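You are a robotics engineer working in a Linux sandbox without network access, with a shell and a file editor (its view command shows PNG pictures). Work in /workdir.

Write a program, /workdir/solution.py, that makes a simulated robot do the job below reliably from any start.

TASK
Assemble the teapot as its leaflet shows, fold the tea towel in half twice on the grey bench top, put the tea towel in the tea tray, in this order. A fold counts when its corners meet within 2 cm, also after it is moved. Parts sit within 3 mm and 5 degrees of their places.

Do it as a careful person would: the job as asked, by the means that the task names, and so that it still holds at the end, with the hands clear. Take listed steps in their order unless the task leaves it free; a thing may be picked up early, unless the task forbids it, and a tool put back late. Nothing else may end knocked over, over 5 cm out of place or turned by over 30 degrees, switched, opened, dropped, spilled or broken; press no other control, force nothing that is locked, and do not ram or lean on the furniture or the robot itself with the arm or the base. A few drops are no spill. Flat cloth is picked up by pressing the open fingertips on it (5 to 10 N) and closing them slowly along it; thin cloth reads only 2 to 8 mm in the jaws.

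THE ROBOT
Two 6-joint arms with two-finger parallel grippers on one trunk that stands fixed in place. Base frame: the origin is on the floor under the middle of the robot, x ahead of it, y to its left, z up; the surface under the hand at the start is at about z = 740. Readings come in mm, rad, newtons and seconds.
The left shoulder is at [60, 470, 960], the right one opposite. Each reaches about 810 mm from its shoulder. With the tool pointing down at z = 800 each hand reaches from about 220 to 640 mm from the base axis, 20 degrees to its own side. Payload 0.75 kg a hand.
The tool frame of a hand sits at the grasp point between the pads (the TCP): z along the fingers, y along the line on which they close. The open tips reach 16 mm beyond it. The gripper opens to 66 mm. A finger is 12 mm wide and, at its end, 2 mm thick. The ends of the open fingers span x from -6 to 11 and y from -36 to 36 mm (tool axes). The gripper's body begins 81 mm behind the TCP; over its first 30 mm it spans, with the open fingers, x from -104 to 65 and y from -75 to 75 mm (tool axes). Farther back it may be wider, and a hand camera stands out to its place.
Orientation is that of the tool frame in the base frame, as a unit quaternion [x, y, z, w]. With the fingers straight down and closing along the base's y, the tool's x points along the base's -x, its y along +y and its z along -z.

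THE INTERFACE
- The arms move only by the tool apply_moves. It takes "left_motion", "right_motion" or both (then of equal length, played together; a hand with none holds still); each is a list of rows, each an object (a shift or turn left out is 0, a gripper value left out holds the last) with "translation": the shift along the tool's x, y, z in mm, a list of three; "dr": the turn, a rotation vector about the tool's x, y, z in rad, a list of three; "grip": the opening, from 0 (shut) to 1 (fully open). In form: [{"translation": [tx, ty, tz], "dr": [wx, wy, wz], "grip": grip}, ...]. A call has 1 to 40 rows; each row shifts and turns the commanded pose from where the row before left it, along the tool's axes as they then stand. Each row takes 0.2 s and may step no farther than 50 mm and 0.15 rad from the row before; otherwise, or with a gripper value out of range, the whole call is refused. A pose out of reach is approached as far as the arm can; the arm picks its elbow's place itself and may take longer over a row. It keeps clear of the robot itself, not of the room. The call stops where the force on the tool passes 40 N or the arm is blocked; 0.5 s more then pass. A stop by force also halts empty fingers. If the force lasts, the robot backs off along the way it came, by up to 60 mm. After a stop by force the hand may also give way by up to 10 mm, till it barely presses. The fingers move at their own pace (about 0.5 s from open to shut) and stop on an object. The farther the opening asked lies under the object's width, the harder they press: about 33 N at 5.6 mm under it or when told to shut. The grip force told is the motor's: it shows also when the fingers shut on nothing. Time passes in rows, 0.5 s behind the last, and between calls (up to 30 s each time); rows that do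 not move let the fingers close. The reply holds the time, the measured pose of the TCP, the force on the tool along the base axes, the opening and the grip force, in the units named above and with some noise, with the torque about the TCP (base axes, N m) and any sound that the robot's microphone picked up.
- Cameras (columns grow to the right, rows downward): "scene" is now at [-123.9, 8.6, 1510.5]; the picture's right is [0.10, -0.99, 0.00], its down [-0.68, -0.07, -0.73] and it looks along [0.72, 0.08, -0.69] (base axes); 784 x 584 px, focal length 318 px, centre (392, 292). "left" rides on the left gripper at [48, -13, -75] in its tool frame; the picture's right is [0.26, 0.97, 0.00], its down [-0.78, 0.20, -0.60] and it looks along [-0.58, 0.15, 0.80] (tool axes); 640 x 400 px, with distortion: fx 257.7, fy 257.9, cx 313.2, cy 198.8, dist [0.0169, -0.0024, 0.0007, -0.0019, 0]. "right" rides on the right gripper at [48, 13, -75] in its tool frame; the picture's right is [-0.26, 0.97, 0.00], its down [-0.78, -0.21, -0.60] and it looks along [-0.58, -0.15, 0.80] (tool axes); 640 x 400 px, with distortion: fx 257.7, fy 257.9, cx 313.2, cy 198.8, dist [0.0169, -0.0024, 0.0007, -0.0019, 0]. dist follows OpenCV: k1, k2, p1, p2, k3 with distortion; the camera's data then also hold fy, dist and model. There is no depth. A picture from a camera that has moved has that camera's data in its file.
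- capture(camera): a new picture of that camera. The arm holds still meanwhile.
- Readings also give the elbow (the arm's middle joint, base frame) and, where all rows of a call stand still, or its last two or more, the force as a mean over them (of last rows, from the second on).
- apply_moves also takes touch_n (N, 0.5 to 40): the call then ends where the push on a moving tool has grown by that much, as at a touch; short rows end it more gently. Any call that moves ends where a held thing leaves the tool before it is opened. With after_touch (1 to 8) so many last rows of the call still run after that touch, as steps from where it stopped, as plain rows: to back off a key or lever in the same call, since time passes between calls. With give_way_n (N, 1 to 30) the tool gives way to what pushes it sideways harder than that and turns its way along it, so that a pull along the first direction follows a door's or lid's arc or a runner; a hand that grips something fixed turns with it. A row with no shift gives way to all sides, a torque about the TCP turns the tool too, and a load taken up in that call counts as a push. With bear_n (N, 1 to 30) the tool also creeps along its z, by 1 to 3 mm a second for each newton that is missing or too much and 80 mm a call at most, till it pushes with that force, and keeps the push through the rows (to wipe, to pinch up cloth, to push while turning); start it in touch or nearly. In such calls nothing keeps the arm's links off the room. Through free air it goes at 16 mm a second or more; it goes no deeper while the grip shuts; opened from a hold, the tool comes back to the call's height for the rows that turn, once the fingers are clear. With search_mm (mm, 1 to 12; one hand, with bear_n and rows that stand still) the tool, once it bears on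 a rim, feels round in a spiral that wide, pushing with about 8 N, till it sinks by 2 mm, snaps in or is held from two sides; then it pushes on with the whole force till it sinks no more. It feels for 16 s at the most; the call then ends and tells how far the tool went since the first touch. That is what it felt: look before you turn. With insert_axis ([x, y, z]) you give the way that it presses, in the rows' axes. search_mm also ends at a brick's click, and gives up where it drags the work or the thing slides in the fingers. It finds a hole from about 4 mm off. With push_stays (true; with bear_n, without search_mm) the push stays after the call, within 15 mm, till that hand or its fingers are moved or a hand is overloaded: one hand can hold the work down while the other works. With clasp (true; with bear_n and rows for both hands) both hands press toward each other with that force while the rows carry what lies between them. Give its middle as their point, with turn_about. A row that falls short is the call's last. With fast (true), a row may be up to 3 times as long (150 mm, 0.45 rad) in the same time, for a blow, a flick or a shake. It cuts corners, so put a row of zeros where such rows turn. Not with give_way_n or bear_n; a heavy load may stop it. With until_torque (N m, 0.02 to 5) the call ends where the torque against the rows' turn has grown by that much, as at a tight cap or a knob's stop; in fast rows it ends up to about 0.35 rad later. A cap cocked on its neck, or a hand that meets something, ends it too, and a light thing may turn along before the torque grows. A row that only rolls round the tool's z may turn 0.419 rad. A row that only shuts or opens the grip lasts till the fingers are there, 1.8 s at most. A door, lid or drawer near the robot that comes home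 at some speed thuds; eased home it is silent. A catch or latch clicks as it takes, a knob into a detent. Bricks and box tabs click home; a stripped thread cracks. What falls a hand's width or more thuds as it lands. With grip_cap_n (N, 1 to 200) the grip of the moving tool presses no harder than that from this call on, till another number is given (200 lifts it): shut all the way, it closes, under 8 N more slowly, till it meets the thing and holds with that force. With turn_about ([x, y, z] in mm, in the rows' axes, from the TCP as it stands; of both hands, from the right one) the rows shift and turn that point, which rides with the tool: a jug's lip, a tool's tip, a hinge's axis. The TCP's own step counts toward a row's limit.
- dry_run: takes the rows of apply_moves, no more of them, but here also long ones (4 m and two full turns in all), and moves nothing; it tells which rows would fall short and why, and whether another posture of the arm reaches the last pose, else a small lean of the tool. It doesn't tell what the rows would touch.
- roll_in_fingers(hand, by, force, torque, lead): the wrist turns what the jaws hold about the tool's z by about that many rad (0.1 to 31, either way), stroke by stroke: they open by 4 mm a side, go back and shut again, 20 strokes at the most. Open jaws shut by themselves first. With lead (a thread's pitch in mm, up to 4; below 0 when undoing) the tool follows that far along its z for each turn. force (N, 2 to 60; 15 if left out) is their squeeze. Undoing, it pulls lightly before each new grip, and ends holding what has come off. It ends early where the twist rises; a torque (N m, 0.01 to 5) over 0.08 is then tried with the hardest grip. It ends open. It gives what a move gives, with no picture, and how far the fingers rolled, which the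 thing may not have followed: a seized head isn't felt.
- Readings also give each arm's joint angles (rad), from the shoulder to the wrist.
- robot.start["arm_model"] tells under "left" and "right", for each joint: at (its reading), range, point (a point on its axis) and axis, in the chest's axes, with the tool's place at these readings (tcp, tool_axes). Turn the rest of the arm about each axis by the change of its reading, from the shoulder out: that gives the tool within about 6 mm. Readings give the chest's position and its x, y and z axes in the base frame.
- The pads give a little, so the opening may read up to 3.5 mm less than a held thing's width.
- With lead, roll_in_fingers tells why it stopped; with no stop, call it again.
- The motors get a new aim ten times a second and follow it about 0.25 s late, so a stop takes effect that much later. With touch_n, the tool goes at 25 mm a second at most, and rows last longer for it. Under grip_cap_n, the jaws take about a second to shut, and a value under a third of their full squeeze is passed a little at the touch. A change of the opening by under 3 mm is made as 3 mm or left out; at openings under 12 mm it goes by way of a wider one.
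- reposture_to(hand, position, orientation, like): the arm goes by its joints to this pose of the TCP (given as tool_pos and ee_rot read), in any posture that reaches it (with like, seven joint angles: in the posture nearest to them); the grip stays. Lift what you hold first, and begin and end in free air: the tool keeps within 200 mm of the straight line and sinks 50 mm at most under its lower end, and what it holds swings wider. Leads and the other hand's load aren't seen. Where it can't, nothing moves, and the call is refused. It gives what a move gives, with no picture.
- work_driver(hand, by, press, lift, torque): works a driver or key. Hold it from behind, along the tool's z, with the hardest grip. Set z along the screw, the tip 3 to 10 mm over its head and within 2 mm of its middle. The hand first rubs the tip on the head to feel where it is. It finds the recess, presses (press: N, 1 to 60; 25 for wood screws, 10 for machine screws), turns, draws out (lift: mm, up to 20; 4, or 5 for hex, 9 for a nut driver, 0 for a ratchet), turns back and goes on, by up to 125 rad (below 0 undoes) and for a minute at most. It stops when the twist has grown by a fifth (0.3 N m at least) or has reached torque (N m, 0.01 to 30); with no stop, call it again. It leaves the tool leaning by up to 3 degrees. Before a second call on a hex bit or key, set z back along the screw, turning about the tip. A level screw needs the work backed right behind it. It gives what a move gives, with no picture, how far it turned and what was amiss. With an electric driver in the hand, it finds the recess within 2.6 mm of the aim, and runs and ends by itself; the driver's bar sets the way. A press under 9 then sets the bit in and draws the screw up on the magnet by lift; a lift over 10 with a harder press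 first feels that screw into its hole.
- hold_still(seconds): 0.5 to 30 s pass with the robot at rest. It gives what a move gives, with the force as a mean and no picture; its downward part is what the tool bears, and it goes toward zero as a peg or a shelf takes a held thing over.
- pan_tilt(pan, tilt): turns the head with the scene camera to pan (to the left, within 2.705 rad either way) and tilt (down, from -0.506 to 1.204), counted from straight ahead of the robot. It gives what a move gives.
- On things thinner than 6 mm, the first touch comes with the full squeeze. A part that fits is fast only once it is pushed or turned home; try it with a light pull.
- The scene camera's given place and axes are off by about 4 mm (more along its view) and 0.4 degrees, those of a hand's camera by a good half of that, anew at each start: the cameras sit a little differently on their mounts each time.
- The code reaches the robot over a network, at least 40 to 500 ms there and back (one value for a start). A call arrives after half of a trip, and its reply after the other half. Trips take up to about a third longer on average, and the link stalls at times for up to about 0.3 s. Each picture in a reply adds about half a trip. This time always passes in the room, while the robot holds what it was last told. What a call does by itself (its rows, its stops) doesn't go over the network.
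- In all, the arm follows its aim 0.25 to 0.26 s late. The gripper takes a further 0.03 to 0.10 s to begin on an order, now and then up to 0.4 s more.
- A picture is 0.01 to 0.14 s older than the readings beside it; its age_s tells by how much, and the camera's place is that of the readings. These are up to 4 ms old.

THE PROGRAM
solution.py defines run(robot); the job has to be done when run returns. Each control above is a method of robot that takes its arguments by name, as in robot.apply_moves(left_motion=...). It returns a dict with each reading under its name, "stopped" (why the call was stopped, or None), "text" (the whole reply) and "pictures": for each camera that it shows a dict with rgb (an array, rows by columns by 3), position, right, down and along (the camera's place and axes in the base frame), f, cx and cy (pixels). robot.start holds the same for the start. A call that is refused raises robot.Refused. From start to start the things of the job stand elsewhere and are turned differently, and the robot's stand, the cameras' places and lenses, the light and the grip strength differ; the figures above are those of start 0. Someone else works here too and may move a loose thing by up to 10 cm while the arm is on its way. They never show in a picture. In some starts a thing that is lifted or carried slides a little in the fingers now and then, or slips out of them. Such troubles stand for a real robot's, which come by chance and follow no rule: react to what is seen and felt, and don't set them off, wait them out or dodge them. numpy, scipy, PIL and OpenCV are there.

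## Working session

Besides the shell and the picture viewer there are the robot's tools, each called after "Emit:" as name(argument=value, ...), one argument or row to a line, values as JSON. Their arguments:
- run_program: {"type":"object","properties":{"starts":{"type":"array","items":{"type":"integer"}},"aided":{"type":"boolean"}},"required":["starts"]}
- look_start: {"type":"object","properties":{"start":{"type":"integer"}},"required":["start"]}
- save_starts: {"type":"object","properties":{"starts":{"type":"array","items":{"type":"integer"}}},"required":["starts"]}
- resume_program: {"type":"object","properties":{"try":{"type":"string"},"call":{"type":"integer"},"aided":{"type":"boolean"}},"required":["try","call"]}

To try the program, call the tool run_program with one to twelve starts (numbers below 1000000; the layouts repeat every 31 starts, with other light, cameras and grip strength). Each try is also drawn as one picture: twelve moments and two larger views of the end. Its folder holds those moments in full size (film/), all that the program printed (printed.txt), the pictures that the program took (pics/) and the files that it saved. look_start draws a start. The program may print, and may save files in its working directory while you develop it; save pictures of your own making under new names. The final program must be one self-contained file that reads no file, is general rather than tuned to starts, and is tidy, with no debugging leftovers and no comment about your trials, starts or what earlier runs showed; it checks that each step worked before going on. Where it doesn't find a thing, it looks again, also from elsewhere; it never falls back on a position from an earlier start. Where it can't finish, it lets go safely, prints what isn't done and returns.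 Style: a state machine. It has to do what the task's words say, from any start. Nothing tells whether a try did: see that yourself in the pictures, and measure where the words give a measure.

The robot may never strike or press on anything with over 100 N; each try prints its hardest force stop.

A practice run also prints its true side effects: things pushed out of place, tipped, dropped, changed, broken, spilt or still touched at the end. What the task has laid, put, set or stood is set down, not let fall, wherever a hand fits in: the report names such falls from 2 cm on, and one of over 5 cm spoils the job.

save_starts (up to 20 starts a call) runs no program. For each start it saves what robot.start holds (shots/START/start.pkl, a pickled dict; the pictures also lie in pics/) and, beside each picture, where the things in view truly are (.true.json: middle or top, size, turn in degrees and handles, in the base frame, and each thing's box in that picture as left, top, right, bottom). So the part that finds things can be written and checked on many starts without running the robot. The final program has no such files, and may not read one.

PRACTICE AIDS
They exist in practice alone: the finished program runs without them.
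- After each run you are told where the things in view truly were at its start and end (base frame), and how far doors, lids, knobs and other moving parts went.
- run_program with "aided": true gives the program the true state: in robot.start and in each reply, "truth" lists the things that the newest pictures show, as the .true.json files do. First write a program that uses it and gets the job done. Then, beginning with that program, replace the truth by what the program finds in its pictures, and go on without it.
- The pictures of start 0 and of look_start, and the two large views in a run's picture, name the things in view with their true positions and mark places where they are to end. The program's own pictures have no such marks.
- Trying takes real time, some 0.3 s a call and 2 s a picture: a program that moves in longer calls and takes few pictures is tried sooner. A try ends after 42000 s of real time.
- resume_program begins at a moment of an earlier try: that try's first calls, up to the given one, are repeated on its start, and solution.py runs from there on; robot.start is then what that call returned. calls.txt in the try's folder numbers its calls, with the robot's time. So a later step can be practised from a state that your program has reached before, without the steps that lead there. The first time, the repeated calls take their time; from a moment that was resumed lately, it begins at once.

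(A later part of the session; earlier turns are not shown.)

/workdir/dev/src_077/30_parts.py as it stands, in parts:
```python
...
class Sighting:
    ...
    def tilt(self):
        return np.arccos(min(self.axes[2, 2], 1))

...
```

```bash
cd /workdir && cat dev/mont.py | head -20; python dev/mont.py /tmp/m.png 3 1 1 runs/077_start291/pics/{279,288,291,293,301,307}_left.png; sed -n '/^class Sighting/,$p' src/30_parts.py; grep -n "STRAINER =" -A4 src/30_parts.py; grep -n "TEAPOT =" -A5 src/30_parts.py
```

```text
import sys,cv2,numpy as np,os
# usage: mont.py out cols scale rot files...
out,cols,sc,rot=sys.argv[1],int(sys.argv[2]),float(sys.argv[3]),int(sys.argv[4])
ims=[]
for f in sys.argv[5:]:
    im=cv2.imread(f)
    if rot and 'scene' not in f: im=im[::-1,::-1].copy()
    if im.shape[1]==784: im=im[100:500,72:712].copy()
    im=cv2.resize(im,(int(640*sc),int(400*sc)),interpolation=cv2.INTER_CUBIC if sc>1 else cv2.INTER_AREA)
    cv2.putText(im,os.path.basename(f)[:-4],(5,15),0,0.5,(0,255,255),1)
    ims.append(im)
while len(ims)%cols: ims.append(ims[0]*0)
cv2.imwrite(out,np.vstack([np.hstack(ims[i:i+cols]) for i in range(0,len(ims),cols)]))
class Sighting:
    """A part's pose as one picture shows it. screens holds the poses of parts that may hide it."""

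    def __init__(self, view, part, pose, screens=None):
        self.view, self.part, self.screens = view, part, screens or {}
        self.eye, self.camera_axes = view.eye, view.axes
        self.foot, self.axes = pose
        self.merit = self.share = 0.0

    @property
    def distance(self):
        return length(self.view.eye - self.foot)

    @property
    def middle(self):
        return self.foot + self.axes[:, 2] * self.part.height / 2

    @property
    def tilt(self):
        return np.arccos(min(self.axes[2, 2], 1))

    def unscreened(self, points):
        shown = np.ones(len(points), bool)
        for part, (foot, axes) in self.screens.items():
            if part is not self.part:
                shown &= ~part.hides((points - foot) @ axes, (self.view.eye - foot) @ axes)
        return shown

    def lines(self):
        """The outline's points, their pixels and the normals there."""
        step = max(2 * self.distance / self.view.focal[0], self.part.radius / 12)
        outline = self.part.outline((self.view.eye - self.foot) @ self.axes, step)
        points, ahead = self.foot + np.array(outline) @ self.axes.T
        shown = self.unscreened(points)
        pixels = self.view.project(points[shown])
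        return points[shown], pixels, normals_of(pixels, self.view.project(ahead[shown]))

    def search(self, reach):
        """Slide the part to where outline and colours match best, within so many pixels."""
        view = self.view
        points, pixels, normals = self.lines()
        swatches, colours = self.part.swatches((view.eye - self.foot) @ self.axes)
        swatches = self.foot + swatches @ self.axes.T
        shown = self.unscreened(swatches)
        if len(points) < 10 or not shown.any():
            self.merit = self.share = 0.0
            return self
        shifts = np.mgrid[-reach:reach + 1, -reach:reach + 1].reshape(2, -1, 1).transpose(1, 2, 0)

        def mean_in_view(values, spots):
            clear = view.sample(view.clear, spots)
            return (values * clear).mean(1) / np.maximum(clear.mean(1), 0.45)

        match = view.sample(view.grain, pixels + shifts) * (normals @ [1, -1j]) ** 2
        spots = view.project(swatches[shown]) + shifts
        spread = [0.7, 0.22, 0.22] if view.arm else [0.4, 0.13, 0.13]
        misfit = length((view.sample(view.colour, spots) - colours[shown]) / spread)
        merit = mean_in_view(match.real, pixels + shifts) * np.sqrt(mean_in_view(1 / (1 + misfit ** 2), spots))
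        best = merit.argmax()
        self.merit, self.share = merit[best], view.sample(view.clear, pixels + shifts[best]).mean()
        if self.merit > 0 and reach:
            middle = points.mean(0)
            self.foot = self.foot + view.cast(view.project(middle) + shifts[best], middle[2]) - middle
        return self

    def refine(self, rise=0.3, tip=0.2 * DEG):
        """Fit the outline to the edges. rise and tip: how far height and tilt may be off."""
        view = self.view
        stiffness = np.diag(1 / np.array([20, 20, rise, tip, tip]) ** 2)
        total = np.zeros(5)
        for reach in (4, 3, 3, 2, 2) if self.distance < 300 else (3, 2, 2, 2):
            points, pixels, normals = self.lines()
            clear = view.sample(view.clear, pixels)
            if clear.sum() < 10:
                break
            gaps, weights = view.nearest_edges(pixels, normals, reach)
            weights *= clear * 10 / clear.sum() / (1 + (3 * gaps / reach) ** 2)
            pivot = self.middle
            motions = [*np.eye(3), *(np.cross(axis, points - pivot) for axis in self.axes.T[:2])]
            slopes = np.array([((view.project(points + motion / 1000) - pixels) * normals).sum(1) * 1000
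                               for motion in motions])
            step = np.linalg.solve(slopes * weights @ slopes.T + stiffness, slopes * weights @ gaps - stiffness @ total)
            total += step
            turn = rot(self.axes[:, :2] @ step[3:])
            self.foot, self.axes = pivot + step[:3] + turn @ (self.foot - pivot), turn @ self.axes
        return self.search(0)

    def crispness(self):
        """The merit, weighed by how exactly the outline lies on edges."""
        _, pixels, normals = self.lines()
        clear = self.view.sample(self.view.clear, pixels)
        if clear.sum() < 10:
            return 0.0
        gaps, weights = self.view.nearest_edges(pixels, normals, 2)
        return self.merit * (weights / (1 + (2 * gaps) ** 2))[clear].mean()


def likeliest(view, part, guesses, reach, stray, screens=None):
    """The best sighting that grows out of these (pose, odds); stray is how far it may move from its guess."""
    def score(pose, odds):
        seen = Sighting(view, part, pose, screens).search(reach).refine(0.6, 0.5 * DEG)
        return (seen.crispness() + 0.04) * odds / (1 + (length(seen.foot - pose[0]) / stray) ** 2), seen

    scores = [score(*guess) for guess in guesses]
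    dbg("likeliest", [round(100 * s[0]) for s in scores])  #DBG
    return max(scores, key=lambda scored: scored[0])[1]


def as_held(view, part, hold, swings):
    """The part in the fingers, which may have slid down, or swung by so many degrees, since it lay as in hold."""
    tips, axes = tips_of(view.tool), view.tool[1]
    guesses = []
    for slide, swing in product((0, 2.5, 5, 8), (0, *swings)):
        swung = axes @ rot_y(swing * DEG)
        pose = tips + swung @ (hold[0] - FINGERTIP) - slide * UP, swung @ hold[1]
        guesses.append((pose, (0.7 if slide else 1) * (0.6 if swing else 1)))
    return likeliest(view, part, guesses, 5, 3.0)


def scan(view, part, height=BENCH):
    """The best match for a part with its foot at this height, anywhere over the bench."""
    cells = np.mgrid[230:880:80, -720:900:100, height:height + 0.5].reshape(3, -1).T
    reaches = (60 * view.focal[0] / np.maximum((cells - view.eye) @ view.axes[:, 2], 300)).astype(int)
    found = [Sighting(view, part, (cell, UPRIGHT)).search(reach)
             for cell, reach, shown in zip(cells, reaches, view.shows(cells)) if shown]
    found.sort(key=lambda sighting: -sighting.merit)
    return max((sighting.search(2).refine() for sighting in found[:4]), key=lambda sighting: sighting.merit)


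def fallen_poses(middle, count):
    """The strainer lying on its side over a point, in so many directions."""
    turns = [rot_z(2 * np.pi * k / count) @ rot_y(FALLEN) for k in range(count)]
    return [(middle + 27 * UP - STRAINER.height / 2 * axes[:, 2], axes) for axes in turns]
72:STRAINER = Part("strainer",
73-                [(0, 0), (24.4, 0), (24.4, 55.7), (29, 55.7), (29, 66), (28, 67), (22.4, 67), (21, 65.5), (21, 3),
74-                 (0, 3)],
75-                [4, 7], [(24.4, 25, STEEL), (21, 50, BLACK), (29, 61, STEEL)])
76-LID = Part("lid",
68:TEAPOT = Part("teapot",
69-              [(0, 0), (45, 0), (45, 6), (51.4, 6), (60.3, 22.9), (61.4, 39.5), (60.8, 50.6), (53.2, 67.5),
70-               (40, 75.4), (28.9, 80.2), (28.9, 92), (25.9, 92), (25.9, 78.2), (50, 50), (40, 10), (0, 10)],
71-              [9], [(47, 71.5, CREAM), (57, 60, CREAM)])
72-STRAINER = Part("strainer",
73-                [(0, 0), (24.4, 0), (24.4, 55.7), (29, 55.7), (29, 66), (28, 67), (22.4, 67), (21, 65.5), (21, 3),
```

View /tmp/m.png

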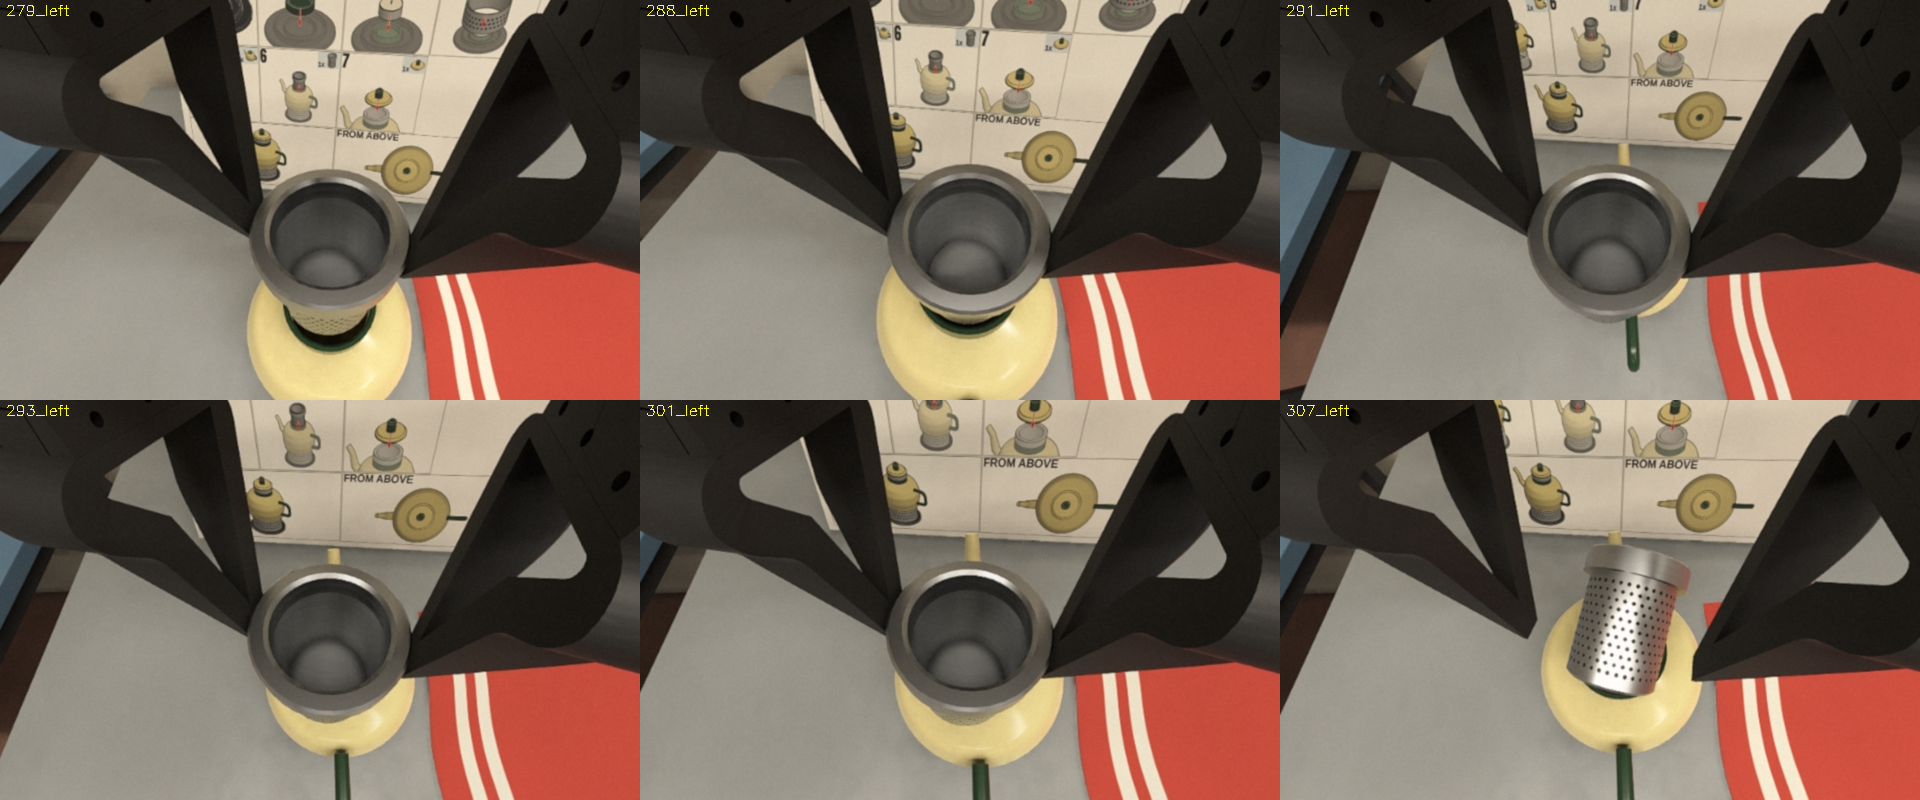

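```bash
cd /workdir && cat > dev/ins.py <<'EOF'
import sys,re,numpy as np
def vec(s): return np.array([float(x) for x in re.findall(r'-?\d+\.?\d*',s)])
name=sys.argv[1]
for d in sys.argv[2:]:
    pot=None;out=[];on=False
    for l in open(d+'/log.txt'):
        l=l.split('] ',1)[-1];B=re.findall(r'\[[^\[\]]*\]',l)
        if l.startswith('seen teapot'): seenpot=vec(B[0]);pot=vec(B[1]) if len(B)>1 else None
        if l.startswith('plan '): on=l.startswith('plan '+name);plan=B[-1]
        if not on: continue
        if l.startswith('hold'): hold=vec(B[0]);true=vec(B[2]) if len(B)>2 else None;tilt=re.findall(r'tilt (\d+)',l)
        if l.startswith('stack?'): st=vec(B[0])[:2]
        if l.startswith('lowered'):
            e=((true-hold)-(pot-seenpot))[:2].round(1) if true is not None and pot is not None else ''
            out.append(f'{plan} e{e} st{st} low{B[0]}')
        if l.startswith('circled'): out.append('CIRC'+B[0])
        if l.startswith('hold') and out and tilt and int(tilt[0])>1: out.append('tilt'+tilt[0])
        if l.startswith('SEATED'): on=False
    if out: print(d[5:].replace('start',''),re.sub(' +',' ',' '.join(out)))
EOF
python dev/ins.py strainer runs/05[5-9]* runs/06[1238]* runs/07[67]*
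```

```text
055_31 [(27, 0), (-4, 0)] e[ 0.4 -0.2] st[-1. -0.1] low[ 0.3 -0.5 0.1]
055_32 [(116, 0), (3, 0)] e[0.8 0.3] st[-1.2 -0.1] low[ 0.2 -0.5 0.5]
055_33 [(-45, 0), (-17, 0)] e[1.1 0.2] st[-1. 0.3] low[ 0.5 -1. -0.3]
055_34 [(-9, 10), (-27, 10)] e[0.9 1.5] st[-1.2 0.2] low[-1.2 -0.3 -2.6]
055_38 [(-23, 25), (-18, 25)] e[1.4 1.3] st[-0.7 0.1] low[ 0.3 -0.7 0.9]
055_39 [(-37, 0), (-22, 0)] e[-0.3 0.4] st[-1. 0.7] low[ 0.9 -0.3 2. ] CIRC[-1.3 0.3 -0.9]
055_40 [(-4, 0), (-23, 0)] e[1.1 0.9] st[-1.4 0.1] low[ 0.6 -0.1 -0.4]
055_41 [(26, 5), (-25, 5)] e[0.1 0.9] st[-1.1 0.9] low[0. 0.2 0.3]
055_45 [(8, 10), (-21, 10)] e[1.6 0. ] st[-1.4 -0.2] low[-0.1 -0. -2.1]
057_43 [(8, 0), (-15, 0)] e[0.3 0.6] st[-0.7 0.6] low[-0.9 0.3 0.7]
057_46 [(8, 0), (-18, 0)] e[0.8 0.4] st[-1.1 0.5] low[ 0. -0. 0.3]
057_47 [(-1, 0), (-20, 0)] e[0.9 0. ] st[-1.4 0.1] low[ 0.4 -0.4 0.3]
057_48 [(7, 10), (-11, 10)] e[0.6 0.1] st[-0.8 0.4] low[2.4 0.3 6.7] CIRC[ 0.2 -0. 5.7] tilt3 [(7, 10), (-11, 10)] e[1.9 0. ] st[-0.8 0.4] low[-0.1 0.1 5.8] CIRC[-1.1 0.6 4.5] tilt3 [(4, 10), (-12, 10)] e[ 1. -0.3] st[3.9 4.2] low[-0.1 -0.3 -0.4]
057_49 [(11, 0), (-19, 0)] e[-0.2 1.6] st[-1.4 0.2] low[-0. -1.3 2.2] CIRC[-1. -0.5 -0.9]
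057_51 [(-52, 0), (-23, 0)] e[0.9 0.7] st[-0.9 0.5] low[-0.6 -0.2 -2.9]
057_52 [(16, 0), (-4, 0)] e[0.2 1.6] st[-1.6 0.1] low[ 0.4 -0.7 0.5]
057_53 [(11, 0), (-24, 0)] e[0.7 0.4] st[-0.6 0.6] low[ 0.2 -0.4 2.6] CIRC[-0.2 -0.8 -1.7]
057_54 [(16, 0), (-23, 0)] e[-0.1 0.6] st[-0.5 0.2] low[ 0.9 -0.6 2.3] CIRC[-1.3 -0.3 -1.1]
057_59 [(9, 0), (-12, 0)] e[0.9 1.3] st[-1.2 0.4] low[ 0.5 -0.9 1.6]
057_60 [(-2, 0), (-22, 0)] e[0.5 1.2] st[-0.4 -0. ] low[-0. -0.6 1.8]
058_62 [(27, 0), (-4, 0)] e[0.1 0.6] st[-1.6 0. ] low[ 1.6 -1.1 2.3] CIRC[-1.2 0.4 -0.4]
058_66 [(-2, 0), (-37, 0)] e[-0.2 0.9] st[-0.9 0.4] low[-0.1 0.2 -0.9]
058_67 [(5, 0), (-24, 0)] e[0.4 0. ] st[-0.8 0.7] low[ 0.7 -0.7 2.7] CIRC[-0.3 -0.3 -1.6]
058_68 [(-60, 0), (-21, 0)] e[1.3 0.2] st[-1.6 -0. ] low[ 0.7 -0.5 1.5]
058_69 [(-23, 25), (-18, 25)] e[0.7 0.3] st[-1.1 -0.1] low[ 1.9 -0.1 5. ] CIRC[-1.9 1.2 -3.4]
058_73 [(21, 0), (2, 0)] e[1.5 0.7] st[-0.9 -0.3] low[1.1 0.1 4.8] CIRC[-1.1 -0.3 -2.3]
058_74 [(8, 0), (-15, 0)] e[0.2 0. ] st[-1.2 0.4] low[-0.1 0.3 -0.3]
058_76 [(8, 10), (-21, 10)] e[1.7 0.4] st[-1.1 0.2] low[-0.8 -0.4 -5.6]
058_77 [(8, 0), (-11, 0)] e[0.2 0.8] st[-1.1 0.2] low[ 0.3 -0.1 0.8]
058_78 [(-2, 0), (-21, 0)] e[0.6 0.3] st[-1.1 0.3] low[-0.4 -0.2 0.2]
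058_82 [(-56, 0), (-23, 0)] e[-0.3 0.5] st[-0.9 0.1] low[-0.1 -0.4 2.3] CIRC[-0.9 -0. -1.6]
058_90 [(9, 0), (-12, 0)] e[0.9 0.6] st[-1.4 0.5] low[-0.2 -0.3 -0.2]
059_100 [(-23, 25), (-18, 25)] e[0.4 0. ] st[-0.5 -0. ] low[ 1.2 -0.8 2. ] CIRC[-0.9 -0.6 -0.8]
059_101 [(-7, 0), (-22, 0)] e[0.9 1.6] st[-1.6 0.1] low[ 0. -0.2 0.6]
059_102 [(-4, 0), (-23, 0)] e[-0.4 1.2] st[-1.8 0.7] low[-0.4 -1.3 2.6] CIRC[-1.4 -0.8 -2.2]
059_104 [(22, 0), (3, 0)] e[1.1 0.5] st[-0.8 0.1] low[-0.3 -0.7 0.1]
059_93 [(27, 0), (-4, 0)] e[ 1. -0.4] st[-1.4 0.2] low[ 1.1 -0.4 -0.6]
059_94 [(116, 0), (3, 0)] e[1.8 1.1] st[-1.9 -0.3] low[-1.8 -0.3 -0.2]
059_95 [(-45, 0), (-17, 0)] e[1.1 0.5] st[-1.1 0. ] low[-1.5 -0.1 0.2]
059_96 [(-59, 0), (-27, 0)] e[1.3 1. ] st[-1.3 0.4] low[-1.3 0.8 -0.4]
059_97 [(-1, 0), (-37, 0)] e[0. 0.1] st[1.1 1.6] low[-0.1 -0.4 -0.8]
059_98 [(5, 0), (-23, 0)] e[0.1 1.1] st[-1.5 0.3] low[ 2.6 -0.8 3.7] CIRC[-0.5 0.4 -2. ]
059_99 [(-60, 0), (-21, 0)] e[0.6 0.7] st[-1. 0.] low[0.1 0.3 0.8]
061_106 [(-61, 0), (-14, 0)] e[0. 0.7] st[1.2 1.8] low[ 0.6 0.5 -0.1]
061_107 [(-57, 5), (-21, 5)] e[1.2 0.6] st[1.7 1.3] low[-0.1 0.5 2.1] CIRC[-0.2 0.9 -0.8]
061_112 [(-56, 0), (-28, 0)] e[-0.2 1.2] st[2.7 2. ] low[ 0.2 -0.7 1.7]
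062_112 [(-72, 0), (-27, 0)] e[0.2 0.1] st[-0.9 0. ] low[-0.4 -0.8 2.9] CIRC[-0.9 -0.4 -1.5]
062_117 [(-56, 0), (-10, 0)] e[0.8 0.4] st[2.6 2. ] low[ 0.7 -0.7 0.2]
062_118 [(14, 0), (-8, 0)] e[0.3 0.5] st[-1.7 -0.1] low[ 0.4 -0.2 0.8]
062_119 [(27, 0), (-9, 0)] e[-0.3 0.7] st[-0.5 0.1] low[-0.3 0.3 0.4]
062_120 [(-1, 0), (-26, 0)] e[0.9 0.2] st[-1.2 0.3] low[ 0.3 -0.8 0.9]
062_121 [(9, 0), (-12, 0)] e[1.3 0.7] st[-1.4 -0.2] low[-0.1 -0.3 1.6]
062_122 [(-2, 0), (-23, 0)] e[1. 0.5] st[-0.8 0.2] low[ 0.1 0.2 -0.8]
062_123 [(-118, 0), (-22, 0)] e[ 0.9 -0.2] st[-0.6 0.4] low[-1.3 0.5 0.1]
062_124 [(27, 0), (-4, 0)] e[1.6 0.5] st[-1.1 0.1] low[-0.8 -0. 0.3]
062_125 [(116, 0), (2, 0)] e[1. 0.7] st[-1.9 -0.3] low[ 0.1 -0.5 -0.4]
062_126 [(-45, 0), (-17, 0)] e[-0.2 0.4] st[-1.1 -0.1] low[ 0.3 -0.8 0.7]
062_135 [(21, 0), (3, 0)] e[0.5 0.5] st[-0.8 -0.1] low[0.6 0.2 1.6]Traceback (most recent call last):
  File "/workdir/dev/ins.py", line 6, in <module>
    for l in open(d+'/log.txt'):
             ~~~~^^^^^^^^^^^^^^
FileNotFoundError: [Errno 2] No such file or directory: 'runs/063_start190/log.txt'
```

```bash
cd /workdir && python dev/ins.py strainer runs/068* runs/07[67]*; sed -n 1,67p src/30_parts.py
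```

```text
068_217 [(27, 0), (-4, 0)] e[0.7 0.9] st[-1.9 -0.7] low[-1.7 -1.1 0.8]
068_218 [(116, 0), (2, 0)] e[1.1 1.3] st[-1.4 -0.6] low[ 0.1 -0.5 0.3]
068_219 [(-45, 0), (-17, 0)] e[0.7 0.6] st[-1.4 -0. ] low[ 1.3 -1.1 1.2]
068_220 [(-60, 0), (-27, 0)] e[ 0.6 -0.3] st[-0.6 0.6] low[ 0.6 -0.3 0.9]
068_233 [(-2, 0), (-20, 0)] e[0.7 1.4] st[-1.3 0.5] low[-1.3 -0. -1.3]
068_234 [(7, 10), (-12, 10)] e[ 0.4 -0.3] st[-1.2 0. ] low[ 2.6 -0.4 6.5] CIRC[-0.1 0.2 4.7] tilt3 [(7, 10), (-12, 10)] e[1.8 0.3] st[-1.2 0. ] low[-1.9 0.1 -1.8]
068_235 [(11, 0), (-19, 0)] e[0.7 0.8] st[-1.3 0.1] low[-0.4 -1.5 0.8]
068_237 [(-52, 0), (-23, 0)] e[0.5 0.2] st[-0.9 0. ] low[ 1.6 -0.5 3.4] CIRC[-0. 0.3 -1.4]
068_240 [(15, 0), (-23, 0)] e[ 6.5 -2.1] st[-2.2 0.1] low[ 1.2 -0.9 6.2] CIRC[-0.8 0.7 -1.6]
076_221 [(-2, 0), (-37, 0)] e[0.4 0. ] st[-1.5 0.4] low[-0.2 -0.5 2.3] CIRC[-0.7 0.2 -0.4]
076_236 [(-72, 0), (-27, 0)] e[-0.1 0.5] st[-0.9 0.4] low[ 0.2 -0.9 0.6]
076_238 [(17, 0), (-3, 0)] e[-0.5 0.3] st[-0.6 -0.6] low[-0.2 -0.3 -0.3]
076_240 [(15, 0), (-23, 0)] e[0.4 0.8] st[-1.7 0.4] low[1. 0.3 1.3]
076_250 [(-45, 0), (-17, 0)] e[ 1.4 -0.4] st[-1.2 -0. ] low[-0.4 -0.8 0.1]
076_251 [(-61, 0), (-33, 0)] e[ 0.7 -0.1] st[-1.2 0.4] low[ 0.8 -0. -0. ]
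076_258 [(-65, 0), (-25, 0)] e[1.2 0.9] st[-0.9 0.3] low[ 0.3 -0.4 0.7] tilt2
076_259 [(21, 0), (3, 0)] e[1.5 1.3] st[-1.2 0. ] low[0.7 0. 4.4] CIRC[ 0.4 0.3 -3.6]
076_267 [(-72, 0), (-27, 0)] e[0. 1.] st[-0.9 -0.3] low[ 0.8 -0.4 3. ] CIRC[-0.3 1. -0.7]
076_269 [(16, 0), (-4, 0)] e[0.9 0.3] st[-1. 0.] low[0.2 0.1 1. ]
076_276 [(9, 0), (-12, 0)] e[ 0.1 -0.1] st[-1.3 0.2] low[ 1.6 -0.8 5. ] CIRC[-0.6 -0.6 -3.1]
076_277 [(-2, 0), (-22, 0)] e[ 0.8 -0.1] st[-0.7 0.4] low[-1.4 0.9 -2.6]
077_279 [(27, 0), (-4, 0)] e[0.4 1. ] st[-1.6 0.2] low[ 1.4 -1.1 2. ]
077_280 [(116, 0), (2, 0)] e[0.7 0.2] st[-1.5 -0.1] low[ 0.9 0.2 -2.2]
077_283 [(-2, 0), (-37, 0)] e[-0.4 0.4] st[-0.8 0.3] low[-0.4 0.1 1.5]
077_284 [(5, 0), (-23, 0)] e[1. 0.2] st[-1.6 -0.2] low[ 0.6 -0.9 4.7] CIRC[-0.4 -0.3 -3.2]
077_285 [(-60, 0), (-21, 0)] e[0.6 0.8] st[-0.7 0.1] low[-0.5 0.2 -0.2]
077_286 [(-23, 25), (-18, 25)] e[1.3 1.2] st[-1.2 0. ] low[ 0.2 -0.5 0. ]
077_287 [(-37, 0), (-22, 0)] e[ 1.1 -0.2] st[-1.2 0.8] low[ 0.9 -0.9 2. ] CIRC[-1.3 0.6 -1.9]
077_288 [(-4, 0), (-23, 0)] e[0.6 1.5] st[-1.5 0.4] low[-0.4 -1.1 1.4]
077_291 [(8, 0), (-15, 0)] e[0.7 0.4] st[-1.2 0.1] low[ 2.7 -0. 6.7] CIRC[-2.3 -0.7 0.6] tilt6 tilt9 tilt9 [(8, 0), (-15, 0)] e[-2.9 2. ] st[ 1.7 -1.1] low[ 2.5 -0.8 2.7] CIRC[-0.9 0.5 2.1] tilt11
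077_292 [(19, 0), (-13, 0)] e[0. 0.1] st[-0.9 0. ] low[-0.3 0.1 1.3]
077_293 [(8, 10), (-21, 10)] e[0.8 0.1] st[-1. 0.1] low[-0.4 -0.9 2.3] CIRC[ 0.2 -0.9 0.6]
# ---------------------------------------------------------------- the teapot's parts

class Part:
    """A round part, given by its section (radius, height) and recognised by outline and colour.

    creases: corners of the section that show as lines even where they are no silhouette.
    patches: circles (radius, height) on it, each with its colour against the bench.
    """

    def __init__(self, name, section, creases, patches):
        self.name, self.creases, self.patches = name, creases, patches
        self.section = np.array(section, float)
        self.radius, self.height = self.section.max(0)
        solid = np.zeros((420, 280), np.uint8)
        cv2.fillPoly(solid, [np.rint((self.section + [0, 2]) * 4).astype(np.int32)], 1)
        self.solid = cv2.erode(solid, np.ones((3, 3))) > 0

    def hides(self, points, eye):
        """Which of the points the part hides from the eye, all in its own frame."""
        rays = unit(eye - points)
        first = np.maximum(((UP * self.height / 2 - points) * rays).sum(1) - 70, 1.2)
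        spots = points[:, None] + rays[:, None] * (first[:, None] + np.arange(140))[..., None]
        return self.solid[np.clip(spots[..., 2] * 4 + 8.5, 0, 419).astype(int),
                          np.minimum(length(spots[..., :2]) * 4 + 0.5, 279).astype(int)].any(1)

    def outline(self, eye, step):
        """Points on the lines that show from the eye, and points just ahead of them on those lines."""
        far = length(eye[:2]) + 1e-6
        sides = np.roll(self.section, -1, 0) - self.section
        found = []
        for index, (r, z) in enumerate(self.section):
            (dr0, dz0), (dr, dz) = sides[index - 1], sides[index]
            if r == 0:
                continue
            angles = np.linspace(-np.pi, np.pi, int(2 * np.pi * r / step) + 4, endpoint=False)
            below, above = [b * (far * np.cos(angles) - r) > a * (eye[2] - z) for a, b in ((dr0, dz0), (dr, dz))]
            shown = (below != above) & (dr0 * dz > dz0 * dr) | below & above & (index in self.creases)
            found += [[(r, z, angle), (r, z, angle + 0.01)] for angle in angles[shown]]
            cosine = (r + dr / dz * (eye[2] - z)) / far if dz > 0 else 1
            count = int(np.hypot(dr, dz) / step + 0.5) if abs(cosine) < 0.95 else 0
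            found += [[(r + dr * t, z + dz * t, sign * np.arccos(cosine)) for t in np.add(k, (0.5, 0.6)) / count]
                      for k in range(count) for sign in (1, -1)]
        r, z, angle = np.array(found).T
        points, ahead = np.stack([r * np.cos(angle + bearing(eye)), r * np.sin(angle + bearing(eye)), z], -1)
        shown = ~self.hides(points, eye)
        return points[shown], ahead[shown]

    def swatches(self, eye):
        """Visible points on the patches, and their colours."""
        circle = np.array([direction(angle) for angle in np.arange(12) * 30 * DEG])
        points = np.concatenate([r * circle + z * UP for r, z, _ in self.patches])
        colours = np.repeat([colour for _, _, colour in self.patches], len(circle), axis=0)
        shown = ~self.hides(points, eye)
        return points[shown], colours[shown]


BLACK, STEEL, WHITE = (-0.87, 0.02, 0.0), (-0.35, 0.0, -0.01), (0.38, 0.02, 0.04)
GREEN, CREAM = (-0.83, -0.22, 0.19), (0.19, 0.07, 0.26)
BASE = Part("warmer base",
            [(0, 0), (59.9, 0), (59.9, 4.5), (58.4, 6), (45, 6), (45, 11.5), (43.5, 13), (41, 13), (41, 6), (28, 6),
             (28, 11), (26, 11), (24.6, 9.5), (24.6, 6), (0, 6)],
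            [6, 7, 10, 11], [(55, 6, BLACK), (34, 6, BLACK)])
DISH = Part("candle dish", [(0, 0), (23.9, 0), (23.9, 13), (21.1, 13), (19.6, 11.5), (19.6, 4), (0, 4)],
            [2, 4, 5], [(22.5, 13, GREEN), (12, 4, GREEN)])
TEALIGHT = Part("tealight", [(0, 0), (19, 0), (18.5, 16), (0, 16)], [2], [(11, 16, WHITE)])
RING = Part("warmer ring", [(45.6, 1.5), (47, 0), (48.9, 0), (48.9, 45), (47.1, 45), (45.6, 43.5)],
            [3, 5], [(49, 22, STEEL), (45.5, 30, STEEL)])
```

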